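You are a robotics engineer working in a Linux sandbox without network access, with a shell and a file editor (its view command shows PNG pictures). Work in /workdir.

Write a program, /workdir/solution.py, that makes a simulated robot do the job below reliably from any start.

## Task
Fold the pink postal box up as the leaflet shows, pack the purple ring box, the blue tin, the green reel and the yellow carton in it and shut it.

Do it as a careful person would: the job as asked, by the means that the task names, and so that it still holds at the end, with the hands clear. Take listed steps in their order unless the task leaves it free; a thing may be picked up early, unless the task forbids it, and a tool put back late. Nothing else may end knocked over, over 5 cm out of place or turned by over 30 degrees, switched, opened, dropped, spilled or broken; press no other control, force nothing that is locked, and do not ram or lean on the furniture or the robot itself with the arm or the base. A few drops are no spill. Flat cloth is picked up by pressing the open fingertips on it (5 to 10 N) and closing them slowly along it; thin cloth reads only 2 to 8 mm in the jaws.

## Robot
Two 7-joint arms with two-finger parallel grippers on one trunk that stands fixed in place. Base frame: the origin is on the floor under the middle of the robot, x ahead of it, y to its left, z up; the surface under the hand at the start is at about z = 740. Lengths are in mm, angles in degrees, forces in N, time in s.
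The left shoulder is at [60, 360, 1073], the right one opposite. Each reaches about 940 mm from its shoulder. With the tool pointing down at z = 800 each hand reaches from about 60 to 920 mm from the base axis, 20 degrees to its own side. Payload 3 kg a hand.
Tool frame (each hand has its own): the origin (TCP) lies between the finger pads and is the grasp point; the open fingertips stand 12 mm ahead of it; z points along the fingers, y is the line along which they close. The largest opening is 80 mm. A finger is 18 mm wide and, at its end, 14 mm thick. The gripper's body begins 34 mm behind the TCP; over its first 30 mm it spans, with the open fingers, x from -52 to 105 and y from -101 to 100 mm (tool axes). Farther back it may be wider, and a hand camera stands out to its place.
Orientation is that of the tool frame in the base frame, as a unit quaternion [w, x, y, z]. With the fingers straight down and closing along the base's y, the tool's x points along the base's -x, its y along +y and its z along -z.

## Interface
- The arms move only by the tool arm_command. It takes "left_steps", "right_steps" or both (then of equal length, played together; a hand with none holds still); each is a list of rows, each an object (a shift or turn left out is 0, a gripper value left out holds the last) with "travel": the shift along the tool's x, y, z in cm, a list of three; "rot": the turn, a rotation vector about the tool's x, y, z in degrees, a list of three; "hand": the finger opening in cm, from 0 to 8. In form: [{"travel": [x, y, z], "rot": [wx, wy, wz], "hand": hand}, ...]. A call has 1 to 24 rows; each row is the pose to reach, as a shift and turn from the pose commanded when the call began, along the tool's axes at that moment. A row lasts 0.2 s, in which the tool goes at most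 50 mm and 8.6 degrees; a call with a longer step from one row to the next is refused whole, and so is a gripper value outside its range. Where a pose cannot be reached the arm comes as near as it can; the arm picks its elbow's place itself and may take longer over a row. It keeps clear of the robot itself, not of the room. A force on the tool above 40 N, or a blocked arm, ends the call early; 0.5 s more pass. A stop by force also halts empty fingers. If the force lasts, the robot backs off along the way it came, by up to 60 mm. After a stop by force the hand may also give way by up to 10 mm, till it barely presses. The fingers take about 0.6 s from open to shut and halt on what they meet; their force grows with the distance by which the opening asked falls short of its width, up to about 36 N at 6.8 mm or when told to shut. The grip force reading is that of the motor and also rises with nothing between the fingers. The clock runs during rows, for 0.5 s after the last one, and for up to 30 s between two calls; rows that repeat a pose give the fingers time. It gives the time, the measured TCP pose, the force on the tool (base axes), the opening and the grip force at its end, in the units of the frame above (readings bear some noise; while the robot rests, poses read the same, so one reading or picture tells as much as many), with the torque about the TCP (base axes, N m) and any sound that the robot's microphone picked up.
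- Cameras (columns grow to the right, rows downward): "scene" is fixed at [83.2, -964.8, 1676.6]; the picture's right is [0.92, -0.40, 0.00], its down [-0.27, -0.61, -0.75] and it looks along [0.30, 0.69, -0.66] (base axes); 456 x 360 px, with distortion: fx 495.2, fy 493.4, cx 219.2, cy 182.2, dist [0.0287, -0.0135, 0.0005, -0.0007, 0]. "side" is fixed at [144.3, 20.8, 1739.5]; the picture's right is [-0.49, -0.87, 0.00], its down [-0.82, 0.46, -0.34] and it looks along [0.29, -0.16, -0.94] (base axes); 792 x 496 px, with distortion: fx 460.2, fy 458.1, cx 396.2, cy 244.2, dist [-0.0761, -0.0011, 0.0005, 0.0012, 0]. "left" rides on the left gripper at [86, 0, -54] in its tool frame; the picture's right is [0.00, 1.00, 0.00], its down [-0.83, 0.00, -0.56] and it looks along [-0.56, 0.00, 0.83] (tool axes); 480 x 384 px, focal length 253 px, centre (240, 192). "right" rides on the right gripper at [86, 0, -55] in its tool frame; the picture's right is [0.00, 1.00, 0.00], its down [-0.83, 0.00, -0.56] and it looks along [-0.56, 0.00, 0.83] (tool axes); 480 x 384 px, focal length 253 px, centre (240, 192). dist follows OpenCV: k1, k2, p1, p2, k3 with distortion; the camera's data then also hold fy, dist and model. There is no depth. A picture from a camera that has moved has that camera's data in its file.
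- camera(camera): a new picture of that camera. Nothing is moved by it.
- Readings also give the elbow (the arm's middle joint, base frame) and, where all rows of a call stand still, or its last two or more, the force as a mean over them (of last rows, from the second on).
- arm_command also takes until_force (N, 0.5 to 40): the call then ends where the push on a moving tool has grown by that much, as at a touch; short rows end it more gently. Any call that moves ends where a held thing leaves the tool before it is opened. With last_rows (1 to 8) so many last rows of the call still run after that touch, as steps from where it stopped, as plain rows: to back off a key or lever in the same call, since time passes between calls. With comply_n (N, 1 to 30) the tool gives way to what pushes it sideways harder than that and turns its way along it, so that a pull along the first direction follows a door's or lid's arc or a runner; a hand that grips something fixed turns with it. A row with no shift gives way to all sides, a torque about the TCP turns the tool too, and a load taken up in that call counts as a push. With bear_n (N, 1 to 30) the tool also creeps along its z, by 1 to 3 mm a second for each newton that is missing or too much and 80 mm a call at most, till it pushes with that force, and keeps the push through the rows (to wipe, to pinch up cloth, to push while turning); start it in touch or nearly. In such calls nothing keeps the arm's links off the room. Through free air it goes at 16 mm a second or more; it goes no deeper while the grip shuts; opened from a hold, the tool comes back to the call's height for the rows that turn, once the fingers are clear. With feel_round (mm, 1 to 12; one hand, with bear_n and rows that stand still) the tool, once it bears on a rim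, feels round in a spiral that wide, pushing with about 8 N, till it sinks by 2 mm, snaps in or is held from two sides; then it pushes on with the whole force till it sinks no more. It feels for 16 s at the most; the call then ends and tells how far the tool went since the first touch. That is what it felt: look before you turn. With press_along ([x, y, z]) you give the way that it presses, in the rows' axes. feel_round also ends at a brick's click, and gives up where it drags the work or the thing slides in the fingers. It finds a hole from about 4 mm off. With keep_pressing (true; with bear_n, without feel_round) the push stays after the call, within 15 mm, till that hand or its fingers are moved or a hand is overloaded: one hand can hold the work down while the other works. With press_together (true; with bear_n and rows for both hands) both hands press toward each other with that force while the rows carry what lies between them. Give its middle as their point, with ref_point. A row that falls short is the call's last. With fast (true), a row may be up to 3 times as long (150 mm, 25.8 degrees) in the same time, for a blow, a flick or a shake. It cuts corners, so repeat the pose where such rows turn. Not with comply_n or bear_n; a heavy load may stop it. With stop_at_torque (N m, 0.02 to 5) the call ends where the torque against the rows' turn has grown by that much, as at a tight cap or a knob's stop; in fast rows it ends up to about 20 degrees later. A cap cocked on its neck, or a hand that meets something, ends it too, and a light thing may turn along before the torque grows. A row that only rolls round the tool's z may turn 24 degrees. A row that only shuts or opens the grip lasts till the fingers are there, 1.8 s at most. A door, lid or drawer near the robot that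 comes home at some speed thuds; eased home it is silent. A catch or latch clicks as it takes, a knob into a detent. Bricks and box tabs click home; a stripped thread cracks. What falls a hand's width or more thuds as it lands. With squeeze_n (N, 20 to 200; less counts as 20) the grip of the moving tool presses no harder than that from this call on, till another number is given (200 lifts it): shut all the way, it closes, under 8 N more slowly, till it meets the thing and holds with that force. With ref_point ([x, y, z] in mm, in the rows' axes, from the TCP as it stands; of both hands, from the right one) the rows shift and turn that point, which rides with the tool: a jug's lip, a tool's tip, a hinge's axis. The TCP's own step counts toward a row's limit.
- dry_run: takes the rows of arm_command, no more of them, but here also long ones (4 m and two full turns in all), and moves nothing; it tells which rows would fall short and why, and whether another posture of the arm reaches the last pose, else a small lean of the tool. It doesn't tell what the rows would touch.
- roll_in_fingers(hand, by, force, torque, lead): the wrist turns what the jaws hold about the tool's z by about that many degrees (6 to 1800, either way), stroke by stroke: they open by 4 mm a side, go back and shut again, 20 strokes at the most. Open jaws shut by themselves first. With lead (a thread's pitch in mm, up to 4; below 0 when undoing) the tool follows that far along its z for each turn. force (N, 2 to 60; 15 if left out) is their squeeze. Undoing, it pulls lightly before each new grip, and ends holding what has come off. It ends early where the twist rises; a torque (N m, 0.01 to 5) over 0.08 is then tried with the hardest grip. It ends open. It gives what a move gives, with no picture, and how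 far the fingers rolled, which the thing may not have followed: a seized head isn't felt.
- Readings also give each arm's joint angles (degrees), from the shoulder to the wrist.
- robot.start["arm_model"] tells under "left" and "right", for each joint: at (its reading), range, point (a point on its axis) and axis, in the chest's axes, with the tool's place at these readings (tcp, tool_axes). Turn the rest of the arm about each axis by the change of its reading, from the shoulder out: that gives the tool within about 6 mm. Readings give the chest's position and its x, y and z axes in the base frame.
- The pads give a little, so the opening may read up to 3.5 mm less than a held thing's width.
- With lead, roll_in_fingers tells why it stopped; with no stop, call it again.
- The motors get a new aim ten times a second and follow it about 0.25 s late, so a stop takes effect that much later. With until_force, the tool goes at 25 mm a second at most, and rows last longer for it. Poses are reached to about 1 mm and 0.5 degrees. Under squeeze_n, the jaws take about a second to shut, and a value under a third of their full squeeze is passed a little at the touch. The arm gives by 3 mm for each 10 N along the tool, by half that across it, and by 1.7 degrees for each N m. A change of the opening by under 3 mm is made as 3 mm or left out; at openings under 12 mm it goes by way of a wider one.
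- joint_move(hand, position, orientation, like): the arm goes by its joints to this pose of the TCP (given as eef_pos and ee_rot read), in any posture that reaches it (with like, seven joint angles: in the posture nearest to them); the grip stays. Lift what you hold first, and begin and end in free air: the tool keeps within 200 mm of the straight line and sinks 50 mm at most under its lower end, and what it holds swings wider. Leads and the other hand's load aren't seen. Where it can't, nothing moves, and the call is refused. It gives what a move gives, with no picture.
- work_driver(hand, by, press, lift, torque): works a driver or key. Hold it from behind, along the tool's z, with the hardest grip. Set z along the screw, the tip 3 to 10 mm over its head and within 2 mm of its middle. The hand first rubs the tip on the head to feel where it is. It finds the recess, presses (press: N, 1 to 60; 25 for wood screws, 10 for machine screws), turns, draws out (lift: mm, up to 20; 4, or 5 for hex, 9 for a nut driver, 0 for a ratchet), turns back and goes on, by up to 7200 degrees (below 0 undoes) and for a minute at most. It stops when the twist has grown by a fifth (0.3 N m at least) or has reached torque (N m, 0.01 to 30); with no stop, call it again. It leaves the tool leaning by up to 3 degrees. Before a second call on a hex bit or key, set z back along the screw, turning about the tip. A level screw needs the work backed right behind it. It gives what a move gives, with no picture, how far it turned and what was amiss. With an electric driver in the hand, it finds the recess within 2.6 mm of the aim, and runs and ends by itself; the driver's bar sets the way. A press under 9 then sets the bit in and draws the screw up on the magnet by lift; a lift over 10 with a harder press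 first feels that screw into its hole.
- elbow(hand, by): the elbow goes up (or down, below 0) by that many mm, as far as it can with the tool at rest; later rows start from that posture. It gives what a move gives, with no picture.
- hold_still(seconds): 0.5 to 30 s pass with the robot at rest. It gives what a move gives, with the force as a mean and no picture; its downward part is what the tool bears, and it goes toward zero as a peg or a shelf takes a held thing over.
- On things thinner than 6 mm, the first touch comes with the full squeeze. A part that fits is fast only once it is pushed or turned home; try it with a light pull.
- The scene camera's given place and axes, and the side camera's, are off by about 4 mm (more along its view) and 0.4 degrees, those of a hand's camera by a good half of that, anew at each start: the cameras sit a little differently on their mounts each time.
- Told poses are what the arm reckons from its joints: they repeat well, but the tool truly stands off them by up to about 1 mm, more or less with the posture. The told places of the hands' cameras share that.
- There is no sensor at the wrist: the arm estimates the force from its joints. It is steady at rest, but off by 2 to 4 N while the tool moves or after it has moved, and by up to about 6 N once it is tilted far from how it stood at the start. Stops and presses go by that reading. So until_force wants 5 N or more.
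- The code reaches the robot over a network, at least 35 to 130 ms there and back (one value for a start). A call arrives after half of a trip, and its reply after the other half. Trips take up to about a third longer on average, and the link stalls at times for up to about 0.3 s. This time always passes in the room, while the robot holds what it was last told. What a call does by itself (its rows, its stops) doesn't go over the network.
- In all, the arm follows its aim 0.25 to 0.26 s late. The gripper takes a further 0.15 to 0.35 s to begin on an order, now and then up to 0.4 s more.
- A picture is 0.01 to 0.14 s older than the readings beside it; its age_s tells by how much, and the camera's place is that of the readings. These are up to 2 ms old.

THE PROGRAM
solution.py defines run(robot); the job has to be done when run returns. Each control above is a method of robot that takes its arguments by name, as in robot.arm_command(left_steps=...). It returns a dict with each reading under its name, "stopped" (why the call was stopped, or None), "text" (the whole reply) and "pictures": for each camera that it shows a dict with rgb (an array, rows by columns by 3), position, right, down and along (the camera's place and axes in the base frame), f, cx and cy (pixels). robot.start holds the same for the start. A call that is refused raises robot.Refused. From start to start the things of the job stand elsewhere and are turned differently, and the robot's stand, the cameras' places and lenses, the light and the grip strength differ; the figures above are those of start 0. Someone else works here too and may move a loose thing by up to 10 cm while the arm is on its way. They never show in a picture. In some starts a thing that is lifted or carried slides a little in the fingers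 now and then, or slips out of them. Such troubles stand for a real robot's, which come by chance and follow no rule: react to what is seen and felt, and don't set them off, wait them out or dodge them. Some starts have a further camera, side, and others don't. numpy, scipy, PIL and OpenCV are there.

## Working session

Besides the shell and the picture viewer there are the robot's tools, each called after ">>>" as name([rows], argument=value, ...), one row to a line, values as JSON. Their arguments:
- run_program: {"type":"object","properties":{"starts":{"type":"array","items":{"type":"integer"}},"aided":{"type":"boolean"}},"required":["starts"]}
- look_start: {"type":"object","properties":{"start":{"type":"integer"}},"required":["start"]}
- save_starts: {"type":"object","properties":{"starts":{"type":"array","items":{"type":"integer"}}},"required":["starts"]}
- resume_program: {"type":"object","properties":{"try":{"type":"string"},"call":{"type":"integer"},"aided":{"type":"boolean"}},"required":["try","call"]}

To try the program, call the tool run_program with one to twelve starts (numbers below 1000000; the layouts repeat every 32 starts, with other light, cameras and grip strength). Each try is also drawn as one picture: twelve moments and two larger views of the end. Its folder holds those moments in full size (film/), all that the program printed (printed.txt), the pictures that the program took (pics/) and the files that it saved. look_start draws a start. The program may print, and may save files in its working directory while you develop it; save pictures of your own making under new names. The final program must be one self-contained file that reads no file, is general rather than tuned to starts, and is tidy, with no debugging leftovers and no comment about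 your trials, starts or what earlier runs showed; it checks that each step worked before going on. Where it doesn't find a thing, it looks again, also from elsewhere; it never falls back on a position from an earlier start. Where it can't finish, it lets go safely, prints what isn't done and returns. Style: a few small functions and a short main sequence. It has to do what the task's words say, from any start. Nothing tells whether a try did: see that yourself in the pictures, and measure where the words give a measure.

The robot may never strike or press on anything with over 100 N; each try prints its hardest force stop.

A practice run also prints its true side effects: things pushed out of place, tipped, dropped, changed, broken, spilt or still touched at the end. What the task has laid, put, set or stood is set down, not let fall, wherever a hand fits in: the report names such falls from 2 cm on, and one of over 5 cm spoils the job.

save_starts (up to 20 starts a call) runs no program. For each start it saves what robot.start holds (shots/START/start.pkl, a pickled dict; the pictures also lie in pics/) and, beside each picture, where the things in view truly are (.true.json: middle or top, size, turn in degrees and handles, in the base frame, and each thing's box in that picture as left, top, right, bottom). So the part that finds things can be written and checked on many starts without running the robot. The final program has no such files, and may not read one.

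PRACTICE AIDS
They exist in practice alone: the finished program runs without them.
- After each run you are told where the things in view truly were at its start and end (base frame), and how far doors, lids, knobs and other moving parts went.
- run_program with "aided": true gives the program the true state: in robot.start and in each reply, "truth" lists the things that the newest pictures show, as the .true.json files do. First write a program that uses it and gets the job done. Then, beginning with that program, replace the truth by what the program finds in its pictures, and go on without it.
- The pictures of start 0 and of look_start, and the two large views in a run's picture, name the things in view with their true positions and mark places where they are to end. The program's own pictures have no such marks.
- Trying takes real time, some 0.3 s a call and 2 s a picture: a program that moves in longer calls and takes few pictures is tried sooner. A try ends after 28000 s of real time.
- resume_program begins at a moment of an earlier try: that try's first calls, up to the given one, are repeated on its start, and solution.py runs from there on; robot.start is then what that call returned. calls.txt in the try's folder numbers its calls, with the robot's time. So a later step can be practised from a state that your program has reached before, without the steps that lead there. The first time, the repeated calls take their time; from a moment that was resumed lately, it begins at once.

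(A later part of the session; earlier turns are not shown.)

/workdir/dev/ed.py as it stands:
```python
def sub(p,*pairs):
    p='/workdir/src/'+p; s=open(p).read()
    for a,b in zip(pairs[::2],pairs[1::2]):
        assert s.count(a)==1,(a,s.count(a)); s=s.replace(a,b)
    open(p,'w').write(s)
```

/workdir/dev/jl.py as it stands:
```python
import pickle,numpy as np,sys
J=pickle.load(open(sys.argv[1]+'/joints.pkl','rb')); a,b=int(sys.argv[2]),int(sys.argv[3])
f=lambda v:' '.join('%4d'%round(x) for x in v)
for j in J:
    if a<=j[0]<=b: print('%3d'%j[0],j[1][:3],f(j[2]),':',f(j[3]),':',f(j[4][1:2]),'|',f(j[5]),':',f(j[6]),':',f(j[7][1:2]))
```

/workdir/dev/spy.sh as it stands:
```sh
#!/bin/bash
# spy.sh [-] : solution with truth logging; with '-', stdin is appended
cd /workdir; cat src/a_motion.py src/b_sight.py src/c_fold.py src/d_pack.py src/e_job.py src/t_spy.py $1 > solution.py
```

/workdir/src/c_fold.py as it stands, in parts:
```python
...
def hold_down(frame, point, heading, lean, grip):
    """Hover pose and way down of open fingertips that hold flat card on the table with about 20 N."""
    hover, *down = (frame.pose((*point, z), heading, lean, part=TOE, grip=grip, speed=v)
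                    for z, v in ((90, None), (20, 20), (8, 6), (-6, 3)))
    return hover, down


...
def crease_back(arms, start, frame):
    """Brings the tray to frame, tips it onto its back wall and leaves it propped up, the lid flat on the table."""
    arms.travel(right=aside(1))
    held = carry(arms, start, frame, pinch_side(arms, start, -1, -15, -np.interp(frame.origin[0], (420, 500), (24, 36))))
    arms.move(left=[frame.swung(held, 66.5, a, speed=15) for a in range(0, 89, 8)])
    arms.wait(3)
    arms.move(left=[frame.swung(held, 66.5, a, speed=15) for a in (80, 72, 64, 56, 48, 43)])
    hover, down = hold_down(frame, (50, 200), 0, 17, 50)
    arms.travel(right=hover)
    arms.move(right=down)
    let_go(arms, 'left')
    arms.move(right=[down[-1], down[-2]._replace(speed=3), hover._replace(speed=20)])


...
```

```bash
cd /workdir; python dev/jl.py runs/091_start5 200 208; grep fold_back runs/091*/log.txt; python dev/jl.py runs/091_start2 194 203; grep -h "flap\|wing" runs/091*/log.txt | grep -o "flap[5-8][0-9]\|[lr]w[89][0-9]" | tr '\n' ' '; grep -h shut runs/091*/log.txt
```

```text
200 hol  561   56  832 :    3   67   34   62   -4  108 -146 :  295 |  480 -350 1002 :   -6  -17    7  148    3   49  -31 : -348
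201 arm  491   56  822 :   -3   30   36  124  -17   42 -136 :  323 |  480 -350 1002 :   -6  -17    7  148    3   49  -31 : -348
202 arm  490   57  823 :   -3   30   36  124  -17   42 -136 :  323 |  668  -85  845 :   13   36   10  105   18   34  -84 : -290
203 arm  490   57  823 :   -3   30   36  124  -17   42 -136 :  323 |  668  -84  757 :   12   47   11  101   18   28  -86 : -283
204 arm  491   57  822 :   -3   30   36  124  -17   42 -136 :  323 |  668  -84  757 :   12   47   11  101   18   28  -86 : -283
205 arm  494   57  836 :   -4   29   37  124  -16   44 -136 :  325 |  668  -84  757 :   12   47   11  101   18   28  -86 : -283
206 arm  494   57  836 :   -4   29   37  124  -16   44 -136 :  325 |  668  -85  844 :   13   36   10  105   18   35  -84 : -289
207 arm  494   56  936 :  -10   16   44  123   -6   55 -142 :  328 |  667  -85  937 :   13   26   10  105   17   44  -80 : -300
208 joi  494   56  936 :   28   12    6  123    6   55 -150 :  285 |  667  -84  937 :   12   26   10  105   17   44  -80 : -300
runs/091_start1/log.txt:#216 510 -40 -89 base37 fold_back
runs/091_start2/log.txt:#204 508 -41 -90 back29 fold_back
runs/091_start2/log.txt:#222 506 -41 -90 base39 back0 fold_back
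runs/091_start25/log.txt:#212 519 -41 -89 base38 fold_back
runs/091_start4/log.txt:#182 508 -40 -90 base38 fold_back
runs/091_start5/log.txt:#211 473 -40 -89 base36 fold_back
runs/091_start6/log.txt:#201 514 -39 -90 base32 fold_back
194 arm  523   56  823 :    4   30   29  121  -16   39 -137 :  307 |  480 -350 1002 :   -9  -17   10  148    4   49  -32 : -343
195 arm  524   56  824 :    3   30   29  121  -16   39 -137 :  307 |  704  -85  844 :   11   41   12   96   13   39  -81 : -294
196 arm  524   56  824 :    3   30   29  121  -16   39 -137 :  307 |  704  -85  757 :   11   52   12   92   12   32  -82 : -288
197 arm  524   56  823 :    4   30   28  121  -16   39 -137 :  307 |  704  -85  757 :   11   52   12   92   12   32  -82 : -287
198 arm  532   56  882 :    1   24   32  120  -12   46 -140 :  314 |  704  -85  757 :   11   52   12   92   12   32  -82 : -287
199 arm  532   56  882 :    0   24   32  120  -12   46 -140 :  314 |  704  -85  844 :   10   41   13   96   12   39  -80 : -297
200 arm  532   56  937 :   -2   18   35  119   -7   52 -142 :  318 |  704  -85  937 :    9   32   13   96   12   48  -78 : -305
201 joi  532   57  937 :   28   15    4  119    4   52 -150 :  280 |  704  -85  937 :    9   32   13   96   12   48  -78 : -305
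202 arm  568  106  992 :   29    7   -4  123    5   47  -47 :  305 |  569 -186  992 :    8    3   10  128    4   47  -54 : -332
flap61 lw95 rw95 flap85 flap62 lw95 rw94 flap85 flap66 lw95 rw95 flap85 flap64 lw96 rw93 flap85 flap63 lw94 rw96 flap85 flap64 lw92 rw95 flap85 #380 519 -40 0 q0.84 shut
#394 519 -41 0 back87 lid94 flap85 shut
#386 514 -40 0 q0.83 shut
#402 513 -41 0 q0.84 back87 lid96 flap85 shut
#373 618 -40 0 shut
#387 618 -39 0 back88 lid93 flap85 shut
#342 516 -42 0 shut
#356 515 -44 0 back86 lid94 flap85 shut
#383 499 -40 0 shut
#399 497 -41 0 back87 lid93 flap85 shut
#407 515 -38 0 shut
#421 515 -39 0 back87 lid93 flap85 shut
```

```bash
cd /workdir; python - <<'E'
import sys; sys.path.insert(0,'dev')
from ed import sub
sub('c_fold.py',"hold_down(frame, (50, 200), 0, 17, 50)","hold_down(frame, (65, 198), 0, 17, 20)")
E
bash dev/spy.sh
```

```text
(no output)
```

>>> run_program(starts=[39,40,41,42,46,47,49,50], aided=true)

```text
start 39: the program ran to its end; ended at 907 s after 357 calls; force stops 0; side effects: none; picture: runs/092_start39/film.png
truly, at the start (base frame, mm): pink postal box middle [527.0, 108.0, 741.0], turned -91.0 degrees; purple ring box middle [491.0, 382.0, 755.0], turned 176.0 degrees; pink postal box inside top [528.0, 108.0, 743.0], turned -91.0 degrees; blue tin middle [610.0, 371.0, 751.0], turned -17.0 degrees; green reel middle [488.0, -201.0, 750.0], turned -57.0 degrees; yellow carton middle [714.0, -155.0, 751.0], turned 128.0 degrees; pink postal box left side middle [528.0, 226.0, 741.0], turned to 0.0 degrees (shut 90.0, open 0.0); pink postal box left front ear middle [438.0, 227.0, 741.0], turned to -0.0 degrees (shut 90.0, open 0.0); pink postal box left back ear middle [616.0, 224.0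, 741.0], turned to 0.0 degrees (shut 90.0, open 0.0); pink postal box right back ear middle [612.0, -11.0, 741.0], turned to 0.0 degrees (shut 90.0, open 0.0); pink postal box right lid wing middle [699.0, -3.0, 741.0], turned to 0.0 degrees (shut 90.0, open 0.0); pink postal box front wall middle [438.0, 109.0, 741.0], turned to -0.0 degrees (shut 90.0, open 0.0); pink postal box wall top middle [413.0, 109.0, 741.0], turned to -0.0 degrees (shut 90.0, open 0.0); pink postal box inner wall middle [389.0, 110.0, 741.0], turned to 0.0 degrees (shut 90.0, open 0.0); pink postal box right side middle [525.0, -10.0, 741.0], turned to 0.0 degrees (shut 90.0, open 0.0); pink postal box back wall middle [615.0, 107.0, 741.0], turned to -0.0 degrees (shut 90.0, open 0.0)
truly, at the end (base frame, mm): pink postal box middle [498.0, -41.0, 741.0], turned -1.0 degrees; purple ring box middle [461.0, -67.0, 758.0], turned -91.0 degrees; blue tin middle [462.0, -19.0, 754.0], turned 87.0 degrees; green reel middle [535.0, -23.0, 753.0], turned 10.0 degrees; pink postal box wall top middle [497.0, -105.0, 785.0], turned to 90.0 degrees (shut 90.0, open 0.0); pink postal box left front ear middle [427.0, -104.0, 763.0], turned to 89.5 degrees (shut 90.0, open 0.0); pink postal box left back ear middle [426.0, 23.0, 763.0], turned to 89.3 degrees (shut 90.0, open 0.0); pink postal box front wall middle [497.0, -108.0, 763.0], turned to 89.3 degrees (shut 90.0, open 0.0); pink postal box back wall middle [499.0, 26.0, 763.0], turned to 87.2 degrees (shut 90.0, open 0.0); pink postal box inner wall middle [497.0, -101.0, 763.0], turned to 89.1 degrees (shut 90.0, open 0.0); pink postal box lid flap middle [497.0, -97.0, 764.0], turned to 85.0 degrees (shut 90.0, open 0.0); pink postal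 box lid middle [498.0, -34.0, 783.0], turned to 94.5 degrees (shut 90.0, open 0.0); pink postal box left lid wing middle [406.0, -35.0, 767.0], turned to 92.0 degrees (shut 90.0, open 0.0); pink postal box right front ear middle [566.0, -106.0, 763.0], turned to 89.5 degrees (shut 90.0, open 0.0); pink postal box left side middle [401.0, -40.0, 763.0], turned to 89.8 degrees (shut 90.0, open 0.0); pink postal box right lid wing middle [589.0, -38.0, 767.0], turned to 93.3 degrees (shut 90.0, open 0.0)
truly, parts that move: pink postal box left side turns from 90 (shut) to 0 (open) degrees: 0 at the start, 0 to 133.3 on the way, 89.8 at the end; pink postal box left front ear turns from 90 (shut) to 0 (open) degrees: -0 at the start, -0 to 153.4 on the way, 89.5 at the end; pink postal box left back ear turns from 90 (shut) to 0 (open) degrees: 0 at the start, 0 to 152.8 on the way, 89.3 at the end; pink postal box right back ear turns from 90 (shut) to 0 (open) degrees: 0 at the start, 0 to 152.8 on the way, 89.3 at the end; pink postal box right lid wing turns from 90 (shut) to 0 (open) degrees: 0 at the start, 0 to 167.2 on the way, 93.3 at the end; pink postal box front wall turns from 90 (shut) to 0 (open) degrees: -0 at the start, -0 to 91.7 on the way, 89.3 at the end; pink postal box wall top turns from 90 (shut) to 0 (open) degrees: -0 at the start, -0 to 90.5 on the way, 90 at the end; pink postal box inner wall turns from 90 (shut) to 0 (open) degrees: 0 at the start, 0 to 110 on the way, 89.1 at the end
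 #294 tin off [3.3 2.3]
The box is folded, packed and shut.
[1, 4, 4, 3, 1, 1, 2, 4, 5, 2]

start 40: the program ran to its end; ended at 950 s after 366 calls; force stops 0; side effects: none; picture: runs/092_start40/film.png
truly, at the start (base frame, mm): pink postal box middle [585.0, -9.0, 741.0], turned -73.0 degrees; purple ring box middle [489.0, 214.0, 755.0], turned 134.0 degrees; pink postal box inside top [587.0, -8.0, 743.0], turned -73.0 degrees; blue tin middle [615.0, 203.0, 751.0], turned 9.0 degrees; green reel middle [533.0, -275.0, 750.0], turned -80.0 degrees; yellow carton middle [623.0, -383.0, 751.0], turned 135.0 degrees; pink postal box left side middle [551.0, 104.0, 741.0], turned to 0.0 degrees (shut 90.0, open 0.0); pink postal box left front ear middle [464.0, 78.0, 741.0], turned to -0.0 degrees (shut 90.0, open 0.0); pink postal box left back ear middle [635.0, 130.0, 741.0], turned to 0.0 degrees (shut 90.0, open 0.0); pink postal box left lid wing middle [720.0, 145.0, 741.0], turned to 0.0 degrees (shut 90.0, open 0.0); pink postal box front wall middle [501.0, -34.0, 741.0], turned to -0.0 degrees (shut 90.0, open 0.0); pink postal box back wall middle [670.0, 17.0, 741.0], turned to -0.0 degrees (shut 90.0, open 0.0); pink postal box wall top middle [477.0, -42.0, 741.0], turned to -0.0 degrees (shut 90.0, open 0.0); pink postal box right front ear middle [533.0, -148.0, 741.0], turned to -0.0 degrees (shut 90.0, open 0.0); pink postal box inner wall middle [454.0, -49.0, 741.0], turned to 0.0 degrees (shut 90.0, open 0.0); pink postal box right side middle [620.0, -122.0, 741.0], turned to 0.0 degrees (shut 90.0, open 0.0)
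truly, at the end (base frame, mm): pink postal box middle [514.0, -40.0, 741.0], turned 0.0 degrees; purple ring box middle [478.0, -65.0, 758.0], turned -89.0 degrees; pink postal box inside top [514.0, -39.0, 743.0], turned 0.0 degrees; blue tin middle [476.0, -18.0, 754.0], turned 117.0 degrees; green reel middle [551.0, -20.0, 753.0], turned -16.0 degrees; pink postal box wall top middle [514.0, -104.0, 785.0], turned to 89.1 degrees (shut 90.0, open 0.0); pink postal box left back ear middle [441.0, 23.0, 763.0], turned to 89.3 degrees (shut 90.0, open 0.0); pink postal box left front ear middle [445.0, -104.0, 763.0], turned to 89.5 degrees (shut 90.0, open 0.0); pink postal box back wall middle [514.0, 27.0, 763.0], turned to 87.2 degrees (shut 90.0, open 0.0); pink postal box front wall middle [514.0, -107.0, 763.0], turned to 89.3 degrees (shut 90.0, open 0.0); pink postal box inner wall middle [514.0, -100.0, 764.0], turned to 89.9 degrees (shut 90.0, open 0.0); pink postal box lid flap middle [514.0, -96.0, 763.0], turned to 84.9 degrees (shut 90.0, open 0.0); pink postal box lid middle [514.0, -33.0, 783.0], turned to 94.6 degrees (shut 90.0, open 0.0); pink postal box left lid wing middle [423.0, -36.0, 767.0], turned to 94.3 degrees (shut 90.0, open 0.0); pink postal box right back ear middle [586.0, 24.0, 763.0], turned to 89.3 degrees (shut 90.0, open 0.0); pink postal box right front ear middle [584.0, -103.0, 763.0], turned to 89.5 degrees (shut 90.0, open 0.0)
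truly, parts that move: pink postal box left side turns from 90 (shut) to 0 (open) degrees: 0 at the start, 0 to 132.9 on the way, 89.7 at the end; pink postal box left front ear turns from 90 (shut) to 0 (open) degrees: -0 at the start, -0 to 154 on the way, 89.5 at the end; pink postal box left back ear turns from 90 (shut) to 0 (open) degrees: 0 at the start, 0 to 153.6 on the way, 89.3 at the end; pink postal box left lid wing turns from 90 (shut) to 0 (open) degrees: 0 at the start, 0 to 168.9 on the way, 94.3 at the end; pink postal box front wall turns from 90 (shut) to 0 (open) degrees: -0 at the start, -0 to 91.6 on the way, 89.3 at the end; pink postal box back wall turns from 90 (shut) to 0 (open) degrees: -0 at the start, -0.8 to 90.6 on the way, 87.2 at the end; pink postal box wall top turns from 90 (shut) to 0 (open) degrees: -0 at the start, -0 to 89.6 on the way, 89.1 at the end; pink postal box right front ear turns from 90 (shut) to 0 (open) degrees: -0 at the start, -0 to 153.1 on the way, 89.5 at the end
 #22 tin off [3.4 2. ]
 #303 tin off [3.7 2.4]
 #320 reel off [2.9 2. ]
The box is folded, packed and shut.
[1, 3, 4, 3, 1, 1, 2, 4, 5, 2]

start 41: the program ran to its end; ended at 961 s after 372 calls; force stops 0; side effects: none; picture: runs/092_start41/film.png
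truly, at the start (base frame, mm): pink postal box middle [645.0, -126.0, 741.0], turned -112.0 degrees; purple ring box middle [767.0, 63.0, 755.0], turned 1.0 degrees; pink postal box inside top [647.0, -127.0, 743.0], turned -112.0 degrees; blue tin middle [644.0, 134.0, 751.0], turned 7.0 degrees; green reel middle [572.0, -339.0, 750.0], turned -70.0 degrees; yellow carton middle [775.0, -373.0, 751.0], turned 71.0 degrees; pink postal box right front ear middle [518.0, -203.0, 741.0], turned to -0.0 degrees (shut 90.0, open 0.0); pink postal box right side middle [602.0, -236.0, 741.0], turned to 0.0 degrees (shut 90.0, open 0.0); pink postal box left front ear middle [604.0, 17.0, 741.0], turned to -0.0 degrees (shut 90.0, open 0.0); pink postal box inner wall middle [517.0, -76.0, 741.0], turned to 0.0 degrees (shut 90.0, open 0.0); pink postal box wall top middle [540.0, -85.0, 741.0], turned to -0.0 degrees (shut 90.0, open 0.0); pink postal box front wall middle [563.0, -94.0, 741.0], turned to -0.0 degrees (shut 90.0, open 0.0); pink postal box left side middle [688.0, -16.0, 741.0], turned to 0.0 degrees (shut 90.0, open 0.0); pink postal box right back ear middle [683.0, -268.0, 741.0], turned to 0.0 degrees (shut 90.0, open 0.0); pink postal box left back ear middle [770.0, -49.0, 741.0], turned to 0.0 degrees (shut 90.0, open 0.0); pink postal box back wall middle [727.0, -159.0, 741.0], turned to -0.0 degrees (shut 90.0, open 0.0)
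truly, at the end (base frame, mm): pink postal box middle [570.0, -42.0, 741.0], turned -1.0 degrees; purple ring box middle [534.0, -66.0, 758.0], turned 89.0 degrees; pink postal box inside top [570.0, -40.0, 743.0], turned -1.0 degrees; blue tin middle [533.0, -19.0, 754.0], turned 121.0 degrees; green reel middle [608.0, -22.0, 753.0], turned 2.0 degrees; yellow carton middle [604.0, -66.0, 754.0], turned 179.0 degrees; pink postal box wall top middle [569.0, -105.0, 785.0], turned to 84.8 degrees (shut 90.0, open 0.0); pink postal box left front ear middle [500.0, -104.0, 763.0], turned to 89.5 degrees (shut 90.0, open 0.0); pink postal box left back ear middle [499.0, 23.0, 763.0], turned to 89.3 degrees (shut 90.0, open 0.0); pink postal box front wall middle [569.0, -109.0, 763.0], turned to 89.3 degrees (shut 90.0, open 0.0); pink postal box back wall middle [571.0, 26.0, 763.0], turned to 87.1 degrees (shut 90.0, open 0.0); pink postal box lid flap middle [569.0, -97.0, 766.0], turned to 86.0 degrees (shut 90.0, open 0.0); pink postal box inner wall middle [569.0, -101.0, 764.0], turned to 94.2 degrees (shut 90.0, open 0.0); pink postal box lid middle [570.0, -35.0, 784.0], turned to 93.5 degrees (shut 90.0, open 0.0); pink postal box left lid wing middle [479.0, -36.0, 768.0], turned to 94.0 degrees (shut 90.0, open 0.0); pink postal box right front ear middle [639.0, -106.0, 763.0], turned to 89.5 degrees (shut 90.0, open 0.0)
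truly, parts that move: pink postal box right front ear turns from 90 (shut) to 0 (open) degrees: -0 at the start, -0 to 153.1 on the way, 89.5 at the end; pink postal box right side turns from 90 (shut) to 0 (open) degrees: 0 at the start, 0 to 134 on the way, 89.2 at the end; pink postal box left front ear turns from 90 (shut) to 0 (open) degrees: -0 at the start, -0 to 152.7 on the way, 89.5 at the end; pink postal box inner wall turns from 90 (shut) to 0 (open) degrees: 0 at the start, 0 to 113.9 on the way, 94.2 at the end; pink postal box wall top turns from 90 (shut) to 0 (open) degrees: -0 at the start, -0 to 85.1 on the way, 84.8 at the end; pink postal box front wall turns from 90 (shut) to 0 (open) degrees: -0 at the start, -0 to 91.7 on the way, 89.3 at the end; pink postal box left side turns from 90 (shut) to 0 (open) degrees: 0 at the start, 0 to 131.5 on the way, 89.7 at the end; pink postal box right back ear turns from 90 (shut) to 0 (open) degrees: 0 at the start, 0 to 151.9 on the way, 89.3 at the end
 #3 ring box unseen
 #3 carton unseen
 #6 ring box unseen
 #163 stopped in row 19 (right hand): the held thing left the tool
 #164 stopped in row 3 (right hand): the held thing left the tool
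 #165 stopped in row 3 (right hand): the held thing left the tool
 #166 stopped in row 1 (right hand): the held thing left the tool
 #311 tin off [3.2 1.4]
The box is folded, packed and shut.
[1, 4, 4, 3, 1, 1, 2, 4, 5, 2]

start 42: the program ran to its end; ended at 941 s after 356 calls; force stops 0; side effects: none; picture: runs/092_start42/film.png
truly, at the start (base frame, mm): pink postal box middle [528.0, 72.0, 741.0], turned -89.0 degrees; purple ring box middle [607.0, 267.0, 755.0], turned 31.0 degrees; pink postal box inside top [530.0, 72.0, 743.0], turned -89.0 degrees; blue tin middle [440.0, 408.0, 751.0], turned 144.0 degrees; green reel middle [603.0, -119.0, 750.0], turned -63.0 degrees; yellow carton middle [423.0, -202.0, 751.0], turned 22.0 degrees; pink postal box right side middle [530.0, -46.0, 741.0], turned to 0.0 degrees (shut 90.0, open 0.0); pink postal box right back ear middle [618.0, -44.0, 741.0], turned to 0.0 degrees (shut 90.0, open 0.0); pink postal box right front ear middle [440.0, -47.0, 741.0], turned to -0.0 degrees (shut 90.0, open 0.0); pink postal box right lid wing middle [704.0, -33.0, 741.0], turned to 0.0 degrees (shut 90.0, open 0.0); pink postal box back wall middle [617.0, 74.0, 741.0], turned to -0.0 degrees (shut 90.0, open 0.0); pink postal box front wall middle [440.0, 71.0, 741.0], turned to -0.0 degrees (shut 90.0, open 0.0); pink postal box left back ear middle [614.0, 192.0, 741.0], turned to 0.0 degrees (shut 90.0, open 0.0); pink postal box wall top middle [415.0, 70.0, 741.0], turned to -0.0 degrees (shut 90.0, open 0.0); pink postal box left side middle [526.0, 190.0, 741.0], turned to 0.0 degrees (shut 90.0, open 0.0); pink postal box lid middle [700.0, 75.0, 741.0], turned to -0.0 degrees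 (shut 90.0, open 0.0)
truly, at the end (base frame, mm): pink postal box middle [500.0, -38.0, 741.0], turned 1.0 degrees; purple ring box middle [464.0, -62.0, 758.0], turned 91.0 degrees; pink postal box inside top [500.0, -36.0, 743.0], turned 1.0 degrees; blue tin middle [463.0, -16.0, 754.0], turned -120.0 degrees; green reel middle [536.0, -18.0, 753.0], turned 2.0 degrees; yellow carton middle [537.0, -63.0, 754.0], turned -179.0 degrees; pink postal box wall top middle [501.0, -102.0, 785.0], turned to 84.8 degrees (shut 90.0, open 0.0); pink postal box left front ear middle [431.0, -103.0, 763.0], turned to 89.5 degrees (shut 90.0, open 0.0); pink postal box left back ear middle [426.0, 24.0, 763.0], turned to 89.4 degrees (shut 90.0, open 0.0); pink postal box front wall middle [501.0, -105.0, 763.0], turned to 89.3 degrees (shut 90.0, open 0.0); pink postal box back wall middle [498.0, 30.0, 763.0], turned to 87.2 degrees (shut 90.0, open 0.0); pink postal box inner wall middle [501.0, -98.0, 764.0], turned to 94.2 degrees (shut 90.0, open 0.0); pink postal box lid flap middle [501.0, -93.0, 762.0], turned to 84.5 degrees (shut 90.0, open 0.0); pink postal box lid middle [499.0, -31.0, 782.0], turned to 95.1 degrees (shut 90.0, open 0.0); pink postal box left lid wing middle [408.0, -35.0, 766.0], turned to 93.3 degrees (shut 90.0, open 0.0); pink postal box right front ear middle [570.0, -100.0, 763.0], turned to 89.5 degrees (shut 90.0, open 0.0)
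truly, parts that move: pink postal box right side turns from 90 (shut) to 0 (open) degrees: 0 at the start, 0 to 131.4 on the way, 89.6 at the end; pink postal box right back ear turns from 90 (shut) to 0 (open) degrees: 0 at the start, 0 to 154.7 on the way, 89.4 at the end; pink postal box right front ear turns from 90 (shut) to 0 (open) degrees: -0 at the start, -0 to 154.1 on the way, 89.5 at the end; pink postal box right lid wing turns from 90 (shut) to 0 (open) degrees: 0 at the start, 0 to 169.7 on the way, 95.1 at the end; pink postal box back wall turns from 90 (shut) to 0 (open) degrees: -0 at the start, -0.1 to 90.6 on the way, 87.2 at the end; pink postal box front wall turns from 90 (shut) to 0 (open) degrees: -0 at the start, -0 to 91.7 on the way, 89.3 at the end; pink postal box left back ear turns from 90 (shut) to 0 (open) degrees: 0 at the start, 0 to 152.8 on the way, 89.4 at the end; pink postal box wall top turns from 90 (shut) to 0 (open) degrees: -0 at the start, -0 to 85.1 on the way, 84.8 at the end
 #9 reel off [2.  2.2]
The box is folded, packed and shut.
[1, 4, 4, 3, 1, 1, 2, 4, 5, 2]

start 46: the program ran to its end; ended at 73 s after 40 calls; force stops 0; side effects: none; picture: runs/092_start46/film.png
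truly, at the start (base frame, mm): pink postal box middle [600.0, -32.0, 741.0], turned -85.0 degrees; purple ring box middle [639.0, 250.0, 755.0], turned -45.0 degrees; pink postal box inside top [602.0, -32.0, 743.0], turned -85.0 degrees; blue tin middle [808.0, 219.0, 751.0], turned 43.0 degrees; green reel middle [537.0, -234.0, 750.0], turned 54.0 degrees; yellow carton middle [706.0, -256.0, 751.0], turned 175.0 degrees; pink postal box left side middle [589.0, 85.0, 741.0], turned to 0.0 degrees (shut 90.0, open 0.0); pink postal box left front ear middle [499.0, 77.0, 741.0], turned to -0.0 degrees (shut 90.0, open 0.0); pink postal box left back ear middle [676.0, 93.0, 741.0], turned to 0.0 degrees (shut 90.0, open 0.0); pink postal box right front ear middle [521.0, -158.0, 741.0], turned to -0.0 degrees (shut 90.0, open 0.0); pink postal box left lid wing middle [763.0, 91.0, 741.0], turned to 0.0 degrees (shut 90.0, open 0.0); pink postal box front wall middle [512.0, -41.0, 741.0], turned to -0.0 degrees (shut 90.0, open 0.0); pink postal box right side middle [611.0, -150.0, 741.0], turned to 0.0 degrees (shut 90.0, open 0.0); pink postal box back wall middle [688.0, -24.0, 741.0], turned to -0.0 degrees (shut 90.0, open 0.0); pink postal box wall top middle [487.0, -43.0, 741.0], turned to -0.0 degrees (shut 90.0, open 0.0); pink postal box inner wall middle [463.0, -45.0, 741.0], turned to 0.0 degrees (shut 90.0, open 0.0)
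truly, at the end (base frame, mm): pink postal box middle [600.0, -32.0, 741.0], turned -85.0 degrees; purple ring box middle [623.0, 344.0, 755.0], turned 0.0 degrees; pink postal box inside top [602.0, -32.0, 743.0], turned -85.0 degrees; blue tin middle [859.0, 255.0, 751.0], turned 43.0 degrees; green reel middle [537.0, -234.0, 750.0], turned 54.0 degrees; yellow carton middle [706.0, -256.0, 751.0], turned 175.0 degrees; pink postal box right front ear middle [521.0, -158.0, 741.0], turned to -0.0 degrees (shut 90.0, open 0.0); pink postal box left front ear middle [499.0, 77.0, 741.0], turned to -0.0 degrees (shut 90.0, open 0.0); pink postal box wall top middle [487.0, -43.0, 741.0], turned to -0.0 degrees (shut 90.0, open 0.0); pink postal box front wall middle [512.0, -41.0, 741.0], turned to -0.0 degrees (shut 90.0, open 0.0); pink postal box left side middle [589.0, 85.0, 741.0], turned to 0.0 degrees (shut 90.0, open 0.0); pink postal box inner wall middle [463.0, -45.0, 741.0], turned to 0.0 degrees (shut 90.0, open 0.0); pink postal box right side middle [611.0, -150.0, 741.0], turned to 0.0 degrees (shut 90.0, open 0.0); pink postal box left back ear middle [676.0, 93.0, 741.0], turned to 0.0 degrees (shut 90.0, open 0.0); pink postal box right back ear middle [698.0, -142.0, 741.0], turned to 0.0 degrees (shut 90.0, open 0.0); pink postal box back wall middle [688.0, -24.0, 741.0], turned to -0.0 degrees (shut 90.0, open 0.0)
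truly, parts that move: pink postal box left side turns from 90 (shut) to 0 (open) degrees: 0 at the start, 0 to 0 on the way, 0 at the end; pink postal box left front ear turns from 90 (shut) to 0 (open) degrees: -0 at the start, -0 to -0 on the way, -0 at the end; pink postal box left back ear turns from 90 (shut) to 0 (open) degrees: 0 at the start, 0 to 0 on the way, 0 at the end; pink postal box right front ear turns from 90 (shut) to 0 (open) degrees: -0 at the start, -0 to -0 on the way, -0 at the end; pink postal box left lid wing turns from 90 (shut) to 0 (open) degrees: 0 at the start, 0 to 0 on the way, 0 at the end; pink postal box front wall turns from 90 (shut) to 0 (open) degrees: -0 at the start, -0 to -0 on the way, -0 at the end; pink postal box right side turns from 90 (shut) to 0 (open) degrees: 0 at the start, 0 to 0 on the way, 0 at the end; pink postal box back wall turns from 90 (shut) to 0 (open) degrees: -0 at the start, -0 to -0 on the way, -0 at the end
 #9 ring box off [0.2 3.4]
Drawing back: the thing is not in the fingers
 #30 tin unseen
 #33 tin unseen
 #37 tin unseen
 #40 tin unseen
Not done: make room, lay the blank square, fold the sides, fold the ears, roll the front wall, fold the back wall, fold the flap, fold the wings, pack the things, shut the lid (I cannot find the tin).
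[1]

start 47: the program ran to its end; ended at 902 s after 351 calls; force stops 0; side effects: none; picture: runs/092_start47/film.png
truly, at the start (base frame, mm): pink postal box middle [538.0, -22.0, 741.0], turned -64.0 degrees; purple ring box middle [507.0, 201.0, 755.0], turned -56.0 degrees; pink postal box inside top [539.0, -21.0, 743.0], turned -64.0 degrees; blue tin middle [623.0, 260.0, 751.0], turned -65.0 degrees; green reel middle [559.0, -257.0, 750.0], turned -79.0 degrees; yellow carton middle [488.0, -427.0, 751.0], turned 118.0 degrees; pink postal box left back ear middle [565.0, 123.0, 741.0], turned to 0.0 degrees (shut 90.0, open 0.0); pink postal box left lid wing middle [647.0, 152.0, 741.0], turned to 0.0 degrees (shut 90.0, open 0.0); pink postal box left side middle [486.0, 85.0, 741.0], turned to 0.0 degrees (shut 90.0, open 0.0); pink postal box back wall middle [617.0, 17.0, 741.0], turned to -0.0 degrees (shut 90.0, open 0.0); pink postal box lid middle [692.0, 53.0, 741.0], turned to -0.0 degrees (shut 90.0, open 0.0); pink postal box lid flap middle [762.0, 88.0, 741.0], turned to 0.0 degrees (shut 90.0, open 0.0); pink postal box left front ear middle [405.0, 45.0, 741.0], turned to -0.0 degrees (shut 90.0, open 0.0); pink postal box right front ear middle [508.0, -167.0, 741.0], turned to -0.0 degrees (shut 90.0, open 0.0); pink postal box front wall middle [458.0, -60.0, 741.0], turned to -0.0 degrees (shut 90.0, open 0.0); pink postal box right lid wing middle [741.0, -42.0, 741.0], turned to 0.0 degrees (shut 90.0, open 0.0)
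truly, at the end (base frame, mm): pink postal box middle [499.0, -40.0, 741.0], turned 1.0 degrees; purple ring box middle [464.0, -64.0, 758.0], turned 2.0 degrees; pink postal box inside top [499.0, -38.0, 743.0], turned 1.0 degrees; green reel middle [536.0, -20.0, 753.0], turned -16.0 degrees; yellow carton middle [537.0, -64.0, 754.0], turned -179.0 degrees; pink postal box wall top middle [500.0, -104.0, 785.0], turned to 90.2 degrees (shut 90.0, open 0.0); pink postal box left front ear middle [430.0, -104.0, 763.0], turned to 89.5 degrees (shut 90.0, open 0.0); pink postal box front wall middle [500.0, -107.0, 763.0], turned to 89.3 degrees (shut 90.0, open 0.0); pink postal box left back ear middle [426.0, 23.0, 763.0], turned to 89.3 degrees (shut 90.0, open 0.0); pink postal box lid flap middle [500.0, -95.0, 766.0], turned to 86.1 degrees (shut 90.0, open 0.0); pink postal box back wall middle [499.0, 28.0, 763.0], turned to 87.1 degrees (shut 90.0, open 0.0); pink postal box inner wall middle [500.0, -100.0, 763.0], turned to 88.9 degrees (shut 90.0, open 0.0); pink postal box lid middle [499.0, -33.0, 784.0], turned to 93.4 degrees (shut 90.0, open 0.0); pink postal box left lid wing middle [408.0, -37.0, 768.0], turned to 92.1 degrees (shut 90.0, open 0.0); pink postal box right front ear middle [570.0, -103.0, 763.0], turned to 89.5 degrees (shut 90.0, open 0.0); pink postal box right back ear middle [571.0, 24.0, 763.0], turned to 89.3 degrees (shut 90.0, open 0.0)
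truly, parts that move: pink postal box left back ear turns from 90 (shut) to 0 (open) degrees: 0 at the start, 0 to 153.7 on the way, 89.3 at the end; pink postal box left lid wing turns from 90 (shut) to 0 (open) degrees: 0 at the start, 0 to 164.9 on the way, 92.1 at the end; pink postal box left side turns from 90 (shut) to 0 (open) degrees: 0 at the start, 0 to 132.8 on the way, 89.7 at the end; pink postal box back wall turns from 90 (shut) to 0 (open) degrees: -0 at the start, -0.7 to 90.6 on the way, 87.1 at the end; pink postal box lid turns from 90 (shut) to 0 (open) degrees: -0 at the start, -0.2 to 93.4 on the way, 93.4 at the end; pink postal box lid flap turns from 90 (shut) to 0 (open) degrees: 0 at the start, 0 to 120 on the way, 86.1 at the end; pink postal box left front ear turns from 90 (shut) to 0 (open) degrees: -0 at the start, -0 to 152.5 on the way, 89.5 at the end; pink postal box right front ear turns from 90 (shut) to 0 (open) degrees: -0 at the start, -0 to 152.8 on the way, 89.5 at the end
 #9 ring box off [-3.   0.8]
 #22 reel off [4.3 3. ]
#131 531 -42 -88 ls76 rs64/73 rfe89 rbe90
The box is folded, packed and shut.
[1, 3, 4, 3, 1, 1, 2, 4, 5, 2]

start 49: the program ran to its end; ended at 984 s after 384 calls; force stops 0; side effects: none; picture: runs/092_start49/film.png
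truly, at the start (base frame, mm): pink postal box middle [598.0, 66.0, 741.0], turned -83.0 degrees; purple ring box middle [458.0, 253.0, 755.0], turned 53.0 degrees; pink postal box inside top [600.0, 66.0, 743.0], turned -83.0 degrees; blue tin middle [761.0, 478.0, 751.0], turned 63.0 degrees; green reel middle [717.0, -141.0, 750.0], turned -174.0 degrees; yellow carton middle [575.0, -221.0, 751.0], turned -95.0 degrees; pink postal box left front ear middle [494.0, 172.0, 741.0], turned to -0.0 degrees (shut 90.0, open 0.0); pink postal box left side middle [583.0, 183.0, 741.0], turned to 0.0 degrees (shut 90.0, open 0.0); pink postal box left back ear middle [670.0, 194.0, 741.0], turned to 0.0 degrees (shut 90.0, open 0.0); pink postal box front wall middle [511.0, 55.0, 741.0], turned to -0.0 degrees (shut 90.0, open 0.0); pink postal box wall top middle [486.0, 52.0, 741.0], turned to -0.0 degrees (shut 90.0, open 0.0); pink postal box inner wall middle [462.0, 49.0, 741.0], turned to 0.0 degrees (shut 90.0, open 0.0); pink postal box back wall middle [686.0, 77.0, 741.0], turned to -0.0 degrees (shut 90.0, open 0.0); pink postal box right side middle [613.0, -51.0, 741.0], turned to 0.0 degrees (shut 90.0, open 0.0); pink postal box right front ear middle [524.0, -62.0, 741.0], turned to -0.0 degrees (shut 90.0, open 0.0); pink postal box left lid wing middle [757.0, 195.0, 741.0], turned to 0.0 degrees (shut 90.0, open 0.0)
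truly, at the end (base frame, mm): pink postal box middle [516.0, -40.0, 741.0], turned 0.0 degrees; pink postal box inside top [516.0, -39.0, 743.0], turned 0.0 degrees; blue tin middle [478.0, -19.0, 754.0], turned 158.0 degrees; green reel middle [554.0, -22.0, 753.0], turned -117.0 degrees; yellow carton middle [552.0, -65.0, 754.0], turned 0.0 degrees; pink postal box wall top middle [516.0, -104.0, 785.0], turned to 88.3 degrees (shut 90.0, open 0.0); pink postal box left front ear middle [446.0, -104.0, 763.0], turned to 89.5 degrees (shut 90.0, open 0.0); pink postal box left back ear middle [443.0, 23.0, 763.0], turned to 89.3 degrees (shut 90.0, open 0.0); pink postal box front wall middle [516.0, -107.0, 763.0], turned to 89.3 degrees (shut 90.0, open 0.0); pink postal box back wall middle [516.0, 27.0, 763.0], turned to 87.2 degrees (shut 90.0, open 0.0); pink postal box inner wall middle [516.0, -100.0, 764.0], turned to 90.8 degrees (shut 90.0, open 0.0); pink postal box lid flap middle [516.0, -96.0, 764.0], turned to 85.1 degrees (shut 90.0, open 0.0); pink postal box lid middle [516.0, -33.0, 783.0], turned to 94.5 degrees (shut 90.0, open 0.0); pink postal box left lid wing middle [425.0, -36.0, 767.0], turned to 93.2 degrees (shut 90.0, open 0.0); pink postal box right front ear middle [585.0, -104.0, 763.0], turned to 89.5 degrees (shut 90.0, open 0.0); pink postal box right back ear middle [588.0, 23.0, 763.0], turned to 89.3 degrees (shut 90.0, open 0.0)
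truly, parts that move: pink postal box left front ear turns from 90 (shut) to 0 (open) degrees: -0 at the start, -0 to 151.4 on the way, 89.5 at the end; pink postal box left side turns from 90 (shut) to 0 (open) degrees: 0 at the start, 0 to 133.3 on the way, 89.6 at the end; pink postal box left back ear turns from 90 (shut) to 0 (open) degrees: 0 at the start, 0 to 152.2 on the way, 89.3 at the end; pink postal box front wall turns from 90 (shut) to 0 (open) degrees: -0 at the start, -0 to 91.6 on the way, 89.3 at the end; pink postal box wall top turns from 90 (shut) to 0 (open) degrees: -0 at the start, -0 to 88.6 on the way, 88.3 at the end; pink postal box inner wall turns from 90 (shut) to 0 (open) degrees: 0 at the start, 0 to 109.3 on the way, 90.8 at the end; pink postal box back wall turns from 90 (shut) to 0 (open) degrees: -0 at the start, -0.1 to 90.6 on the way, 87.2 at the end; pink postal box right side turns from 90 (shut) to 0 (open) degrees: 0 at the start, 0 to 134.2 on the way, 89.4 at the end
 #3 tin unseen
 #6 tin unseen
 #10 tin unseen
 #42 reel unseen
 #323 tin off [3.5 1.9]
The box is folded, packed and shut.
[1, 4, 4, 3, 1, 1, 2, 4, 5, 2]

start 50: the program ran to its end; ended at 108 s after 51 calls; force stops 1, the hardest at 40 N; side effects: none; picture: runs/092_start50/film.png
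truly, at the start (base frame, mm): pink postal box middle [553.0, -151.0, 741.0], turned -79.0 degrees; purple ring box middle [574.0, 59.0, 755.0], turned 126.0 degrees; pink postal box inside top [555.0, -151.0, 743.0], turned -79.0 degrees; blue tin middle [807.0, 254.0, 751.0], turned 90.0 degrees; green reel middle [513.0, -455.0, 750.0], turned -8.0 degrees; yellow carton middle [774.0, -406.0, 751.0], turned -143.0 degrees; pink postal box right front ear middle [487.0, -284.0, 741.0], turned to -0.0 degrees (shut 90.0, open 0.0); pink postal box wall top middle [442.0, -173.0, 741.0], turned to -0.0 degrees (shut 90.0, open 0.0); pink postal box inner wall middle [418.0, -178.0, 741.0], turned to -0.0 degrees (shut 90.0, open 0.0); pink postal box front wall middle [466.0, -168.0, 741.0], turned to -0.0 degrees (shut 90.0, open 0.0); pink postal box right side middle [576.0, -267.0, 741.0], turned to 0.0 degrees (shut 90.0, open 0.0); pink postal box right back ear middle [662.0, -250.0, 741.0], turned to 0.0 degrees (shut 90.0, open 0.0); pink postal box left front ear middle [441.0, -53.0, 741.0], turned to -0.0 degrees (shut 90.0, open 0.0); pink postal box back wall middle [639.0, -134.0, 741.0], turned to -0.0 degrees (shut 90.0, open 0.0); pink postal box left side middle [530.0, -35.0, 741.0], turned to 0.0 degrees (shut 90.0, open 0.0); pink postal box left back ear middle [616.0, -18.0, 741.0], turned to 0.0 degrees (shut 90.0, open 0.0)
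truly, at the end (base frame, mm): pink postal box middle [576.0, -42.0, 742.0], turned -89.0 degrees; purple ring box middle [573.0, 345.0, 755.0], turned -180.0 degrees; pink postal box inside top [578.0, -42.0, 743.0], turned -89.0 degrees; blue tin middle [807.0, 254.0, 751.0], turned 90.0 degrees; green reel middle [513.0, -455.0, 750.0], turned -8.0 degrees; yellow carton middle [774.0, -406.0, 751.0], turned -143.0 degrees; pink postal box left back ear middle [662.0, 77.0, 742.0], turned to 0.0 degrees (shut 90.0, open 0.0); pink postal box left lid wing middle [749.0, 68.0, 742.0], turned to 0.0 degrees (shut 90.0, open 0.0); pink postal box left side middle [575.0, 76.0, 742.0], turned to -0.0 degrees (shut 90.0, open 0.0); pink postal box back wall middle [664.0, -41.0, 742.0], turned to -0.0 degrees (shut 90.0, open 0.0); pink postal box lid middle [747.0, -40.0, 742.0], turned to 0.0 degrees (shut 90.0, open 0.0); pink postal box left front ear middle [484.0, 75.0, 742.0], turned to 0.0 degrees (shut 90.0, open 0.0); pink postal box lid flap middle [826.0, -39.0, 741.0], turned to 0.0 degrees (shut 90.0, open 0.0); pink postal box front wall middle [488.0, -43.0, 742.0], turned to -0.0 degrees (shut 90.0, open 0.0); pink postal box wall top middle [463.0, -43.0, 742.0], turned to 0.0 degrees (shut 90.0, open 0.0); pink postal box right lid wing middle [751.0, -148.0, 742.0], turned to 0.0 degrees (shut 90.0, open 0.0)
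truly, parts that move: pink postal box right front ear turns from 90 (shut) to 0 (open) degrees: -0 at the start, -0 to -0 on the way, 0 at the end; pink postal box wall top turns from 90 (shut) to 0 (open) degrees: -0 at the start, -0 to -0 on the way, 0 at the end; pink postal box inner wall turns from 90 (shut) to 0 (open) degrees: -0 at the start, -0 to -0 on the way, -0 at the end; pink postal box front wall turns from 90 (shut) to 0 (open) degrees: -0 at the start, -0 to -0 on the way, -0 at the end; pink postal box right side turns from 90 (shut) to 0 (open) degrees: 0 at the start, 0 to 0 on the way, -0 at the end; pink postal box right back ear turns from 90 (shut) to 0 (open) degrees: 0 at the start, 0 to 0 on the way, 0 at the end; pink postal box left front ear turns from 90 (shut) to 0 (open) degrees: -0 at the start, -0 to -0 on the way, 0 at the end; pink postal box back wall turns from 90 (shut) to 0 (open) degrees: -0 at the start, -0 to -0 on the way, -0 at the end
 #3 carton unseen
#12 553 -149 -79 q0.12,0.97
#31 552 -150 -79 q0.00,0.92
#42 549 -54 -78 q0.07,0.94
 #50 right hand out of reach, approached as far as the arm can: row 12 (row 12: the arm is stretched; short by 11.0 mm and 0.0 degrees)
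 #51 right hand out of reach, approached as far as the arm can: row 1 (row 1: the arm is stretched; short by 32.0 mm and 0.0 degrees) |
Not done: lay the blank square, fold the sides, fold the ears, roll the front wall, fold the back wall, fold the flap, fold the wings, pack the things, shut the lid (stopped in row 2 (left hand): the force on the tool passed its limit at 40 N (the readings are from after the stop); the commanded pose is now the measured one).
[1, 3]
```

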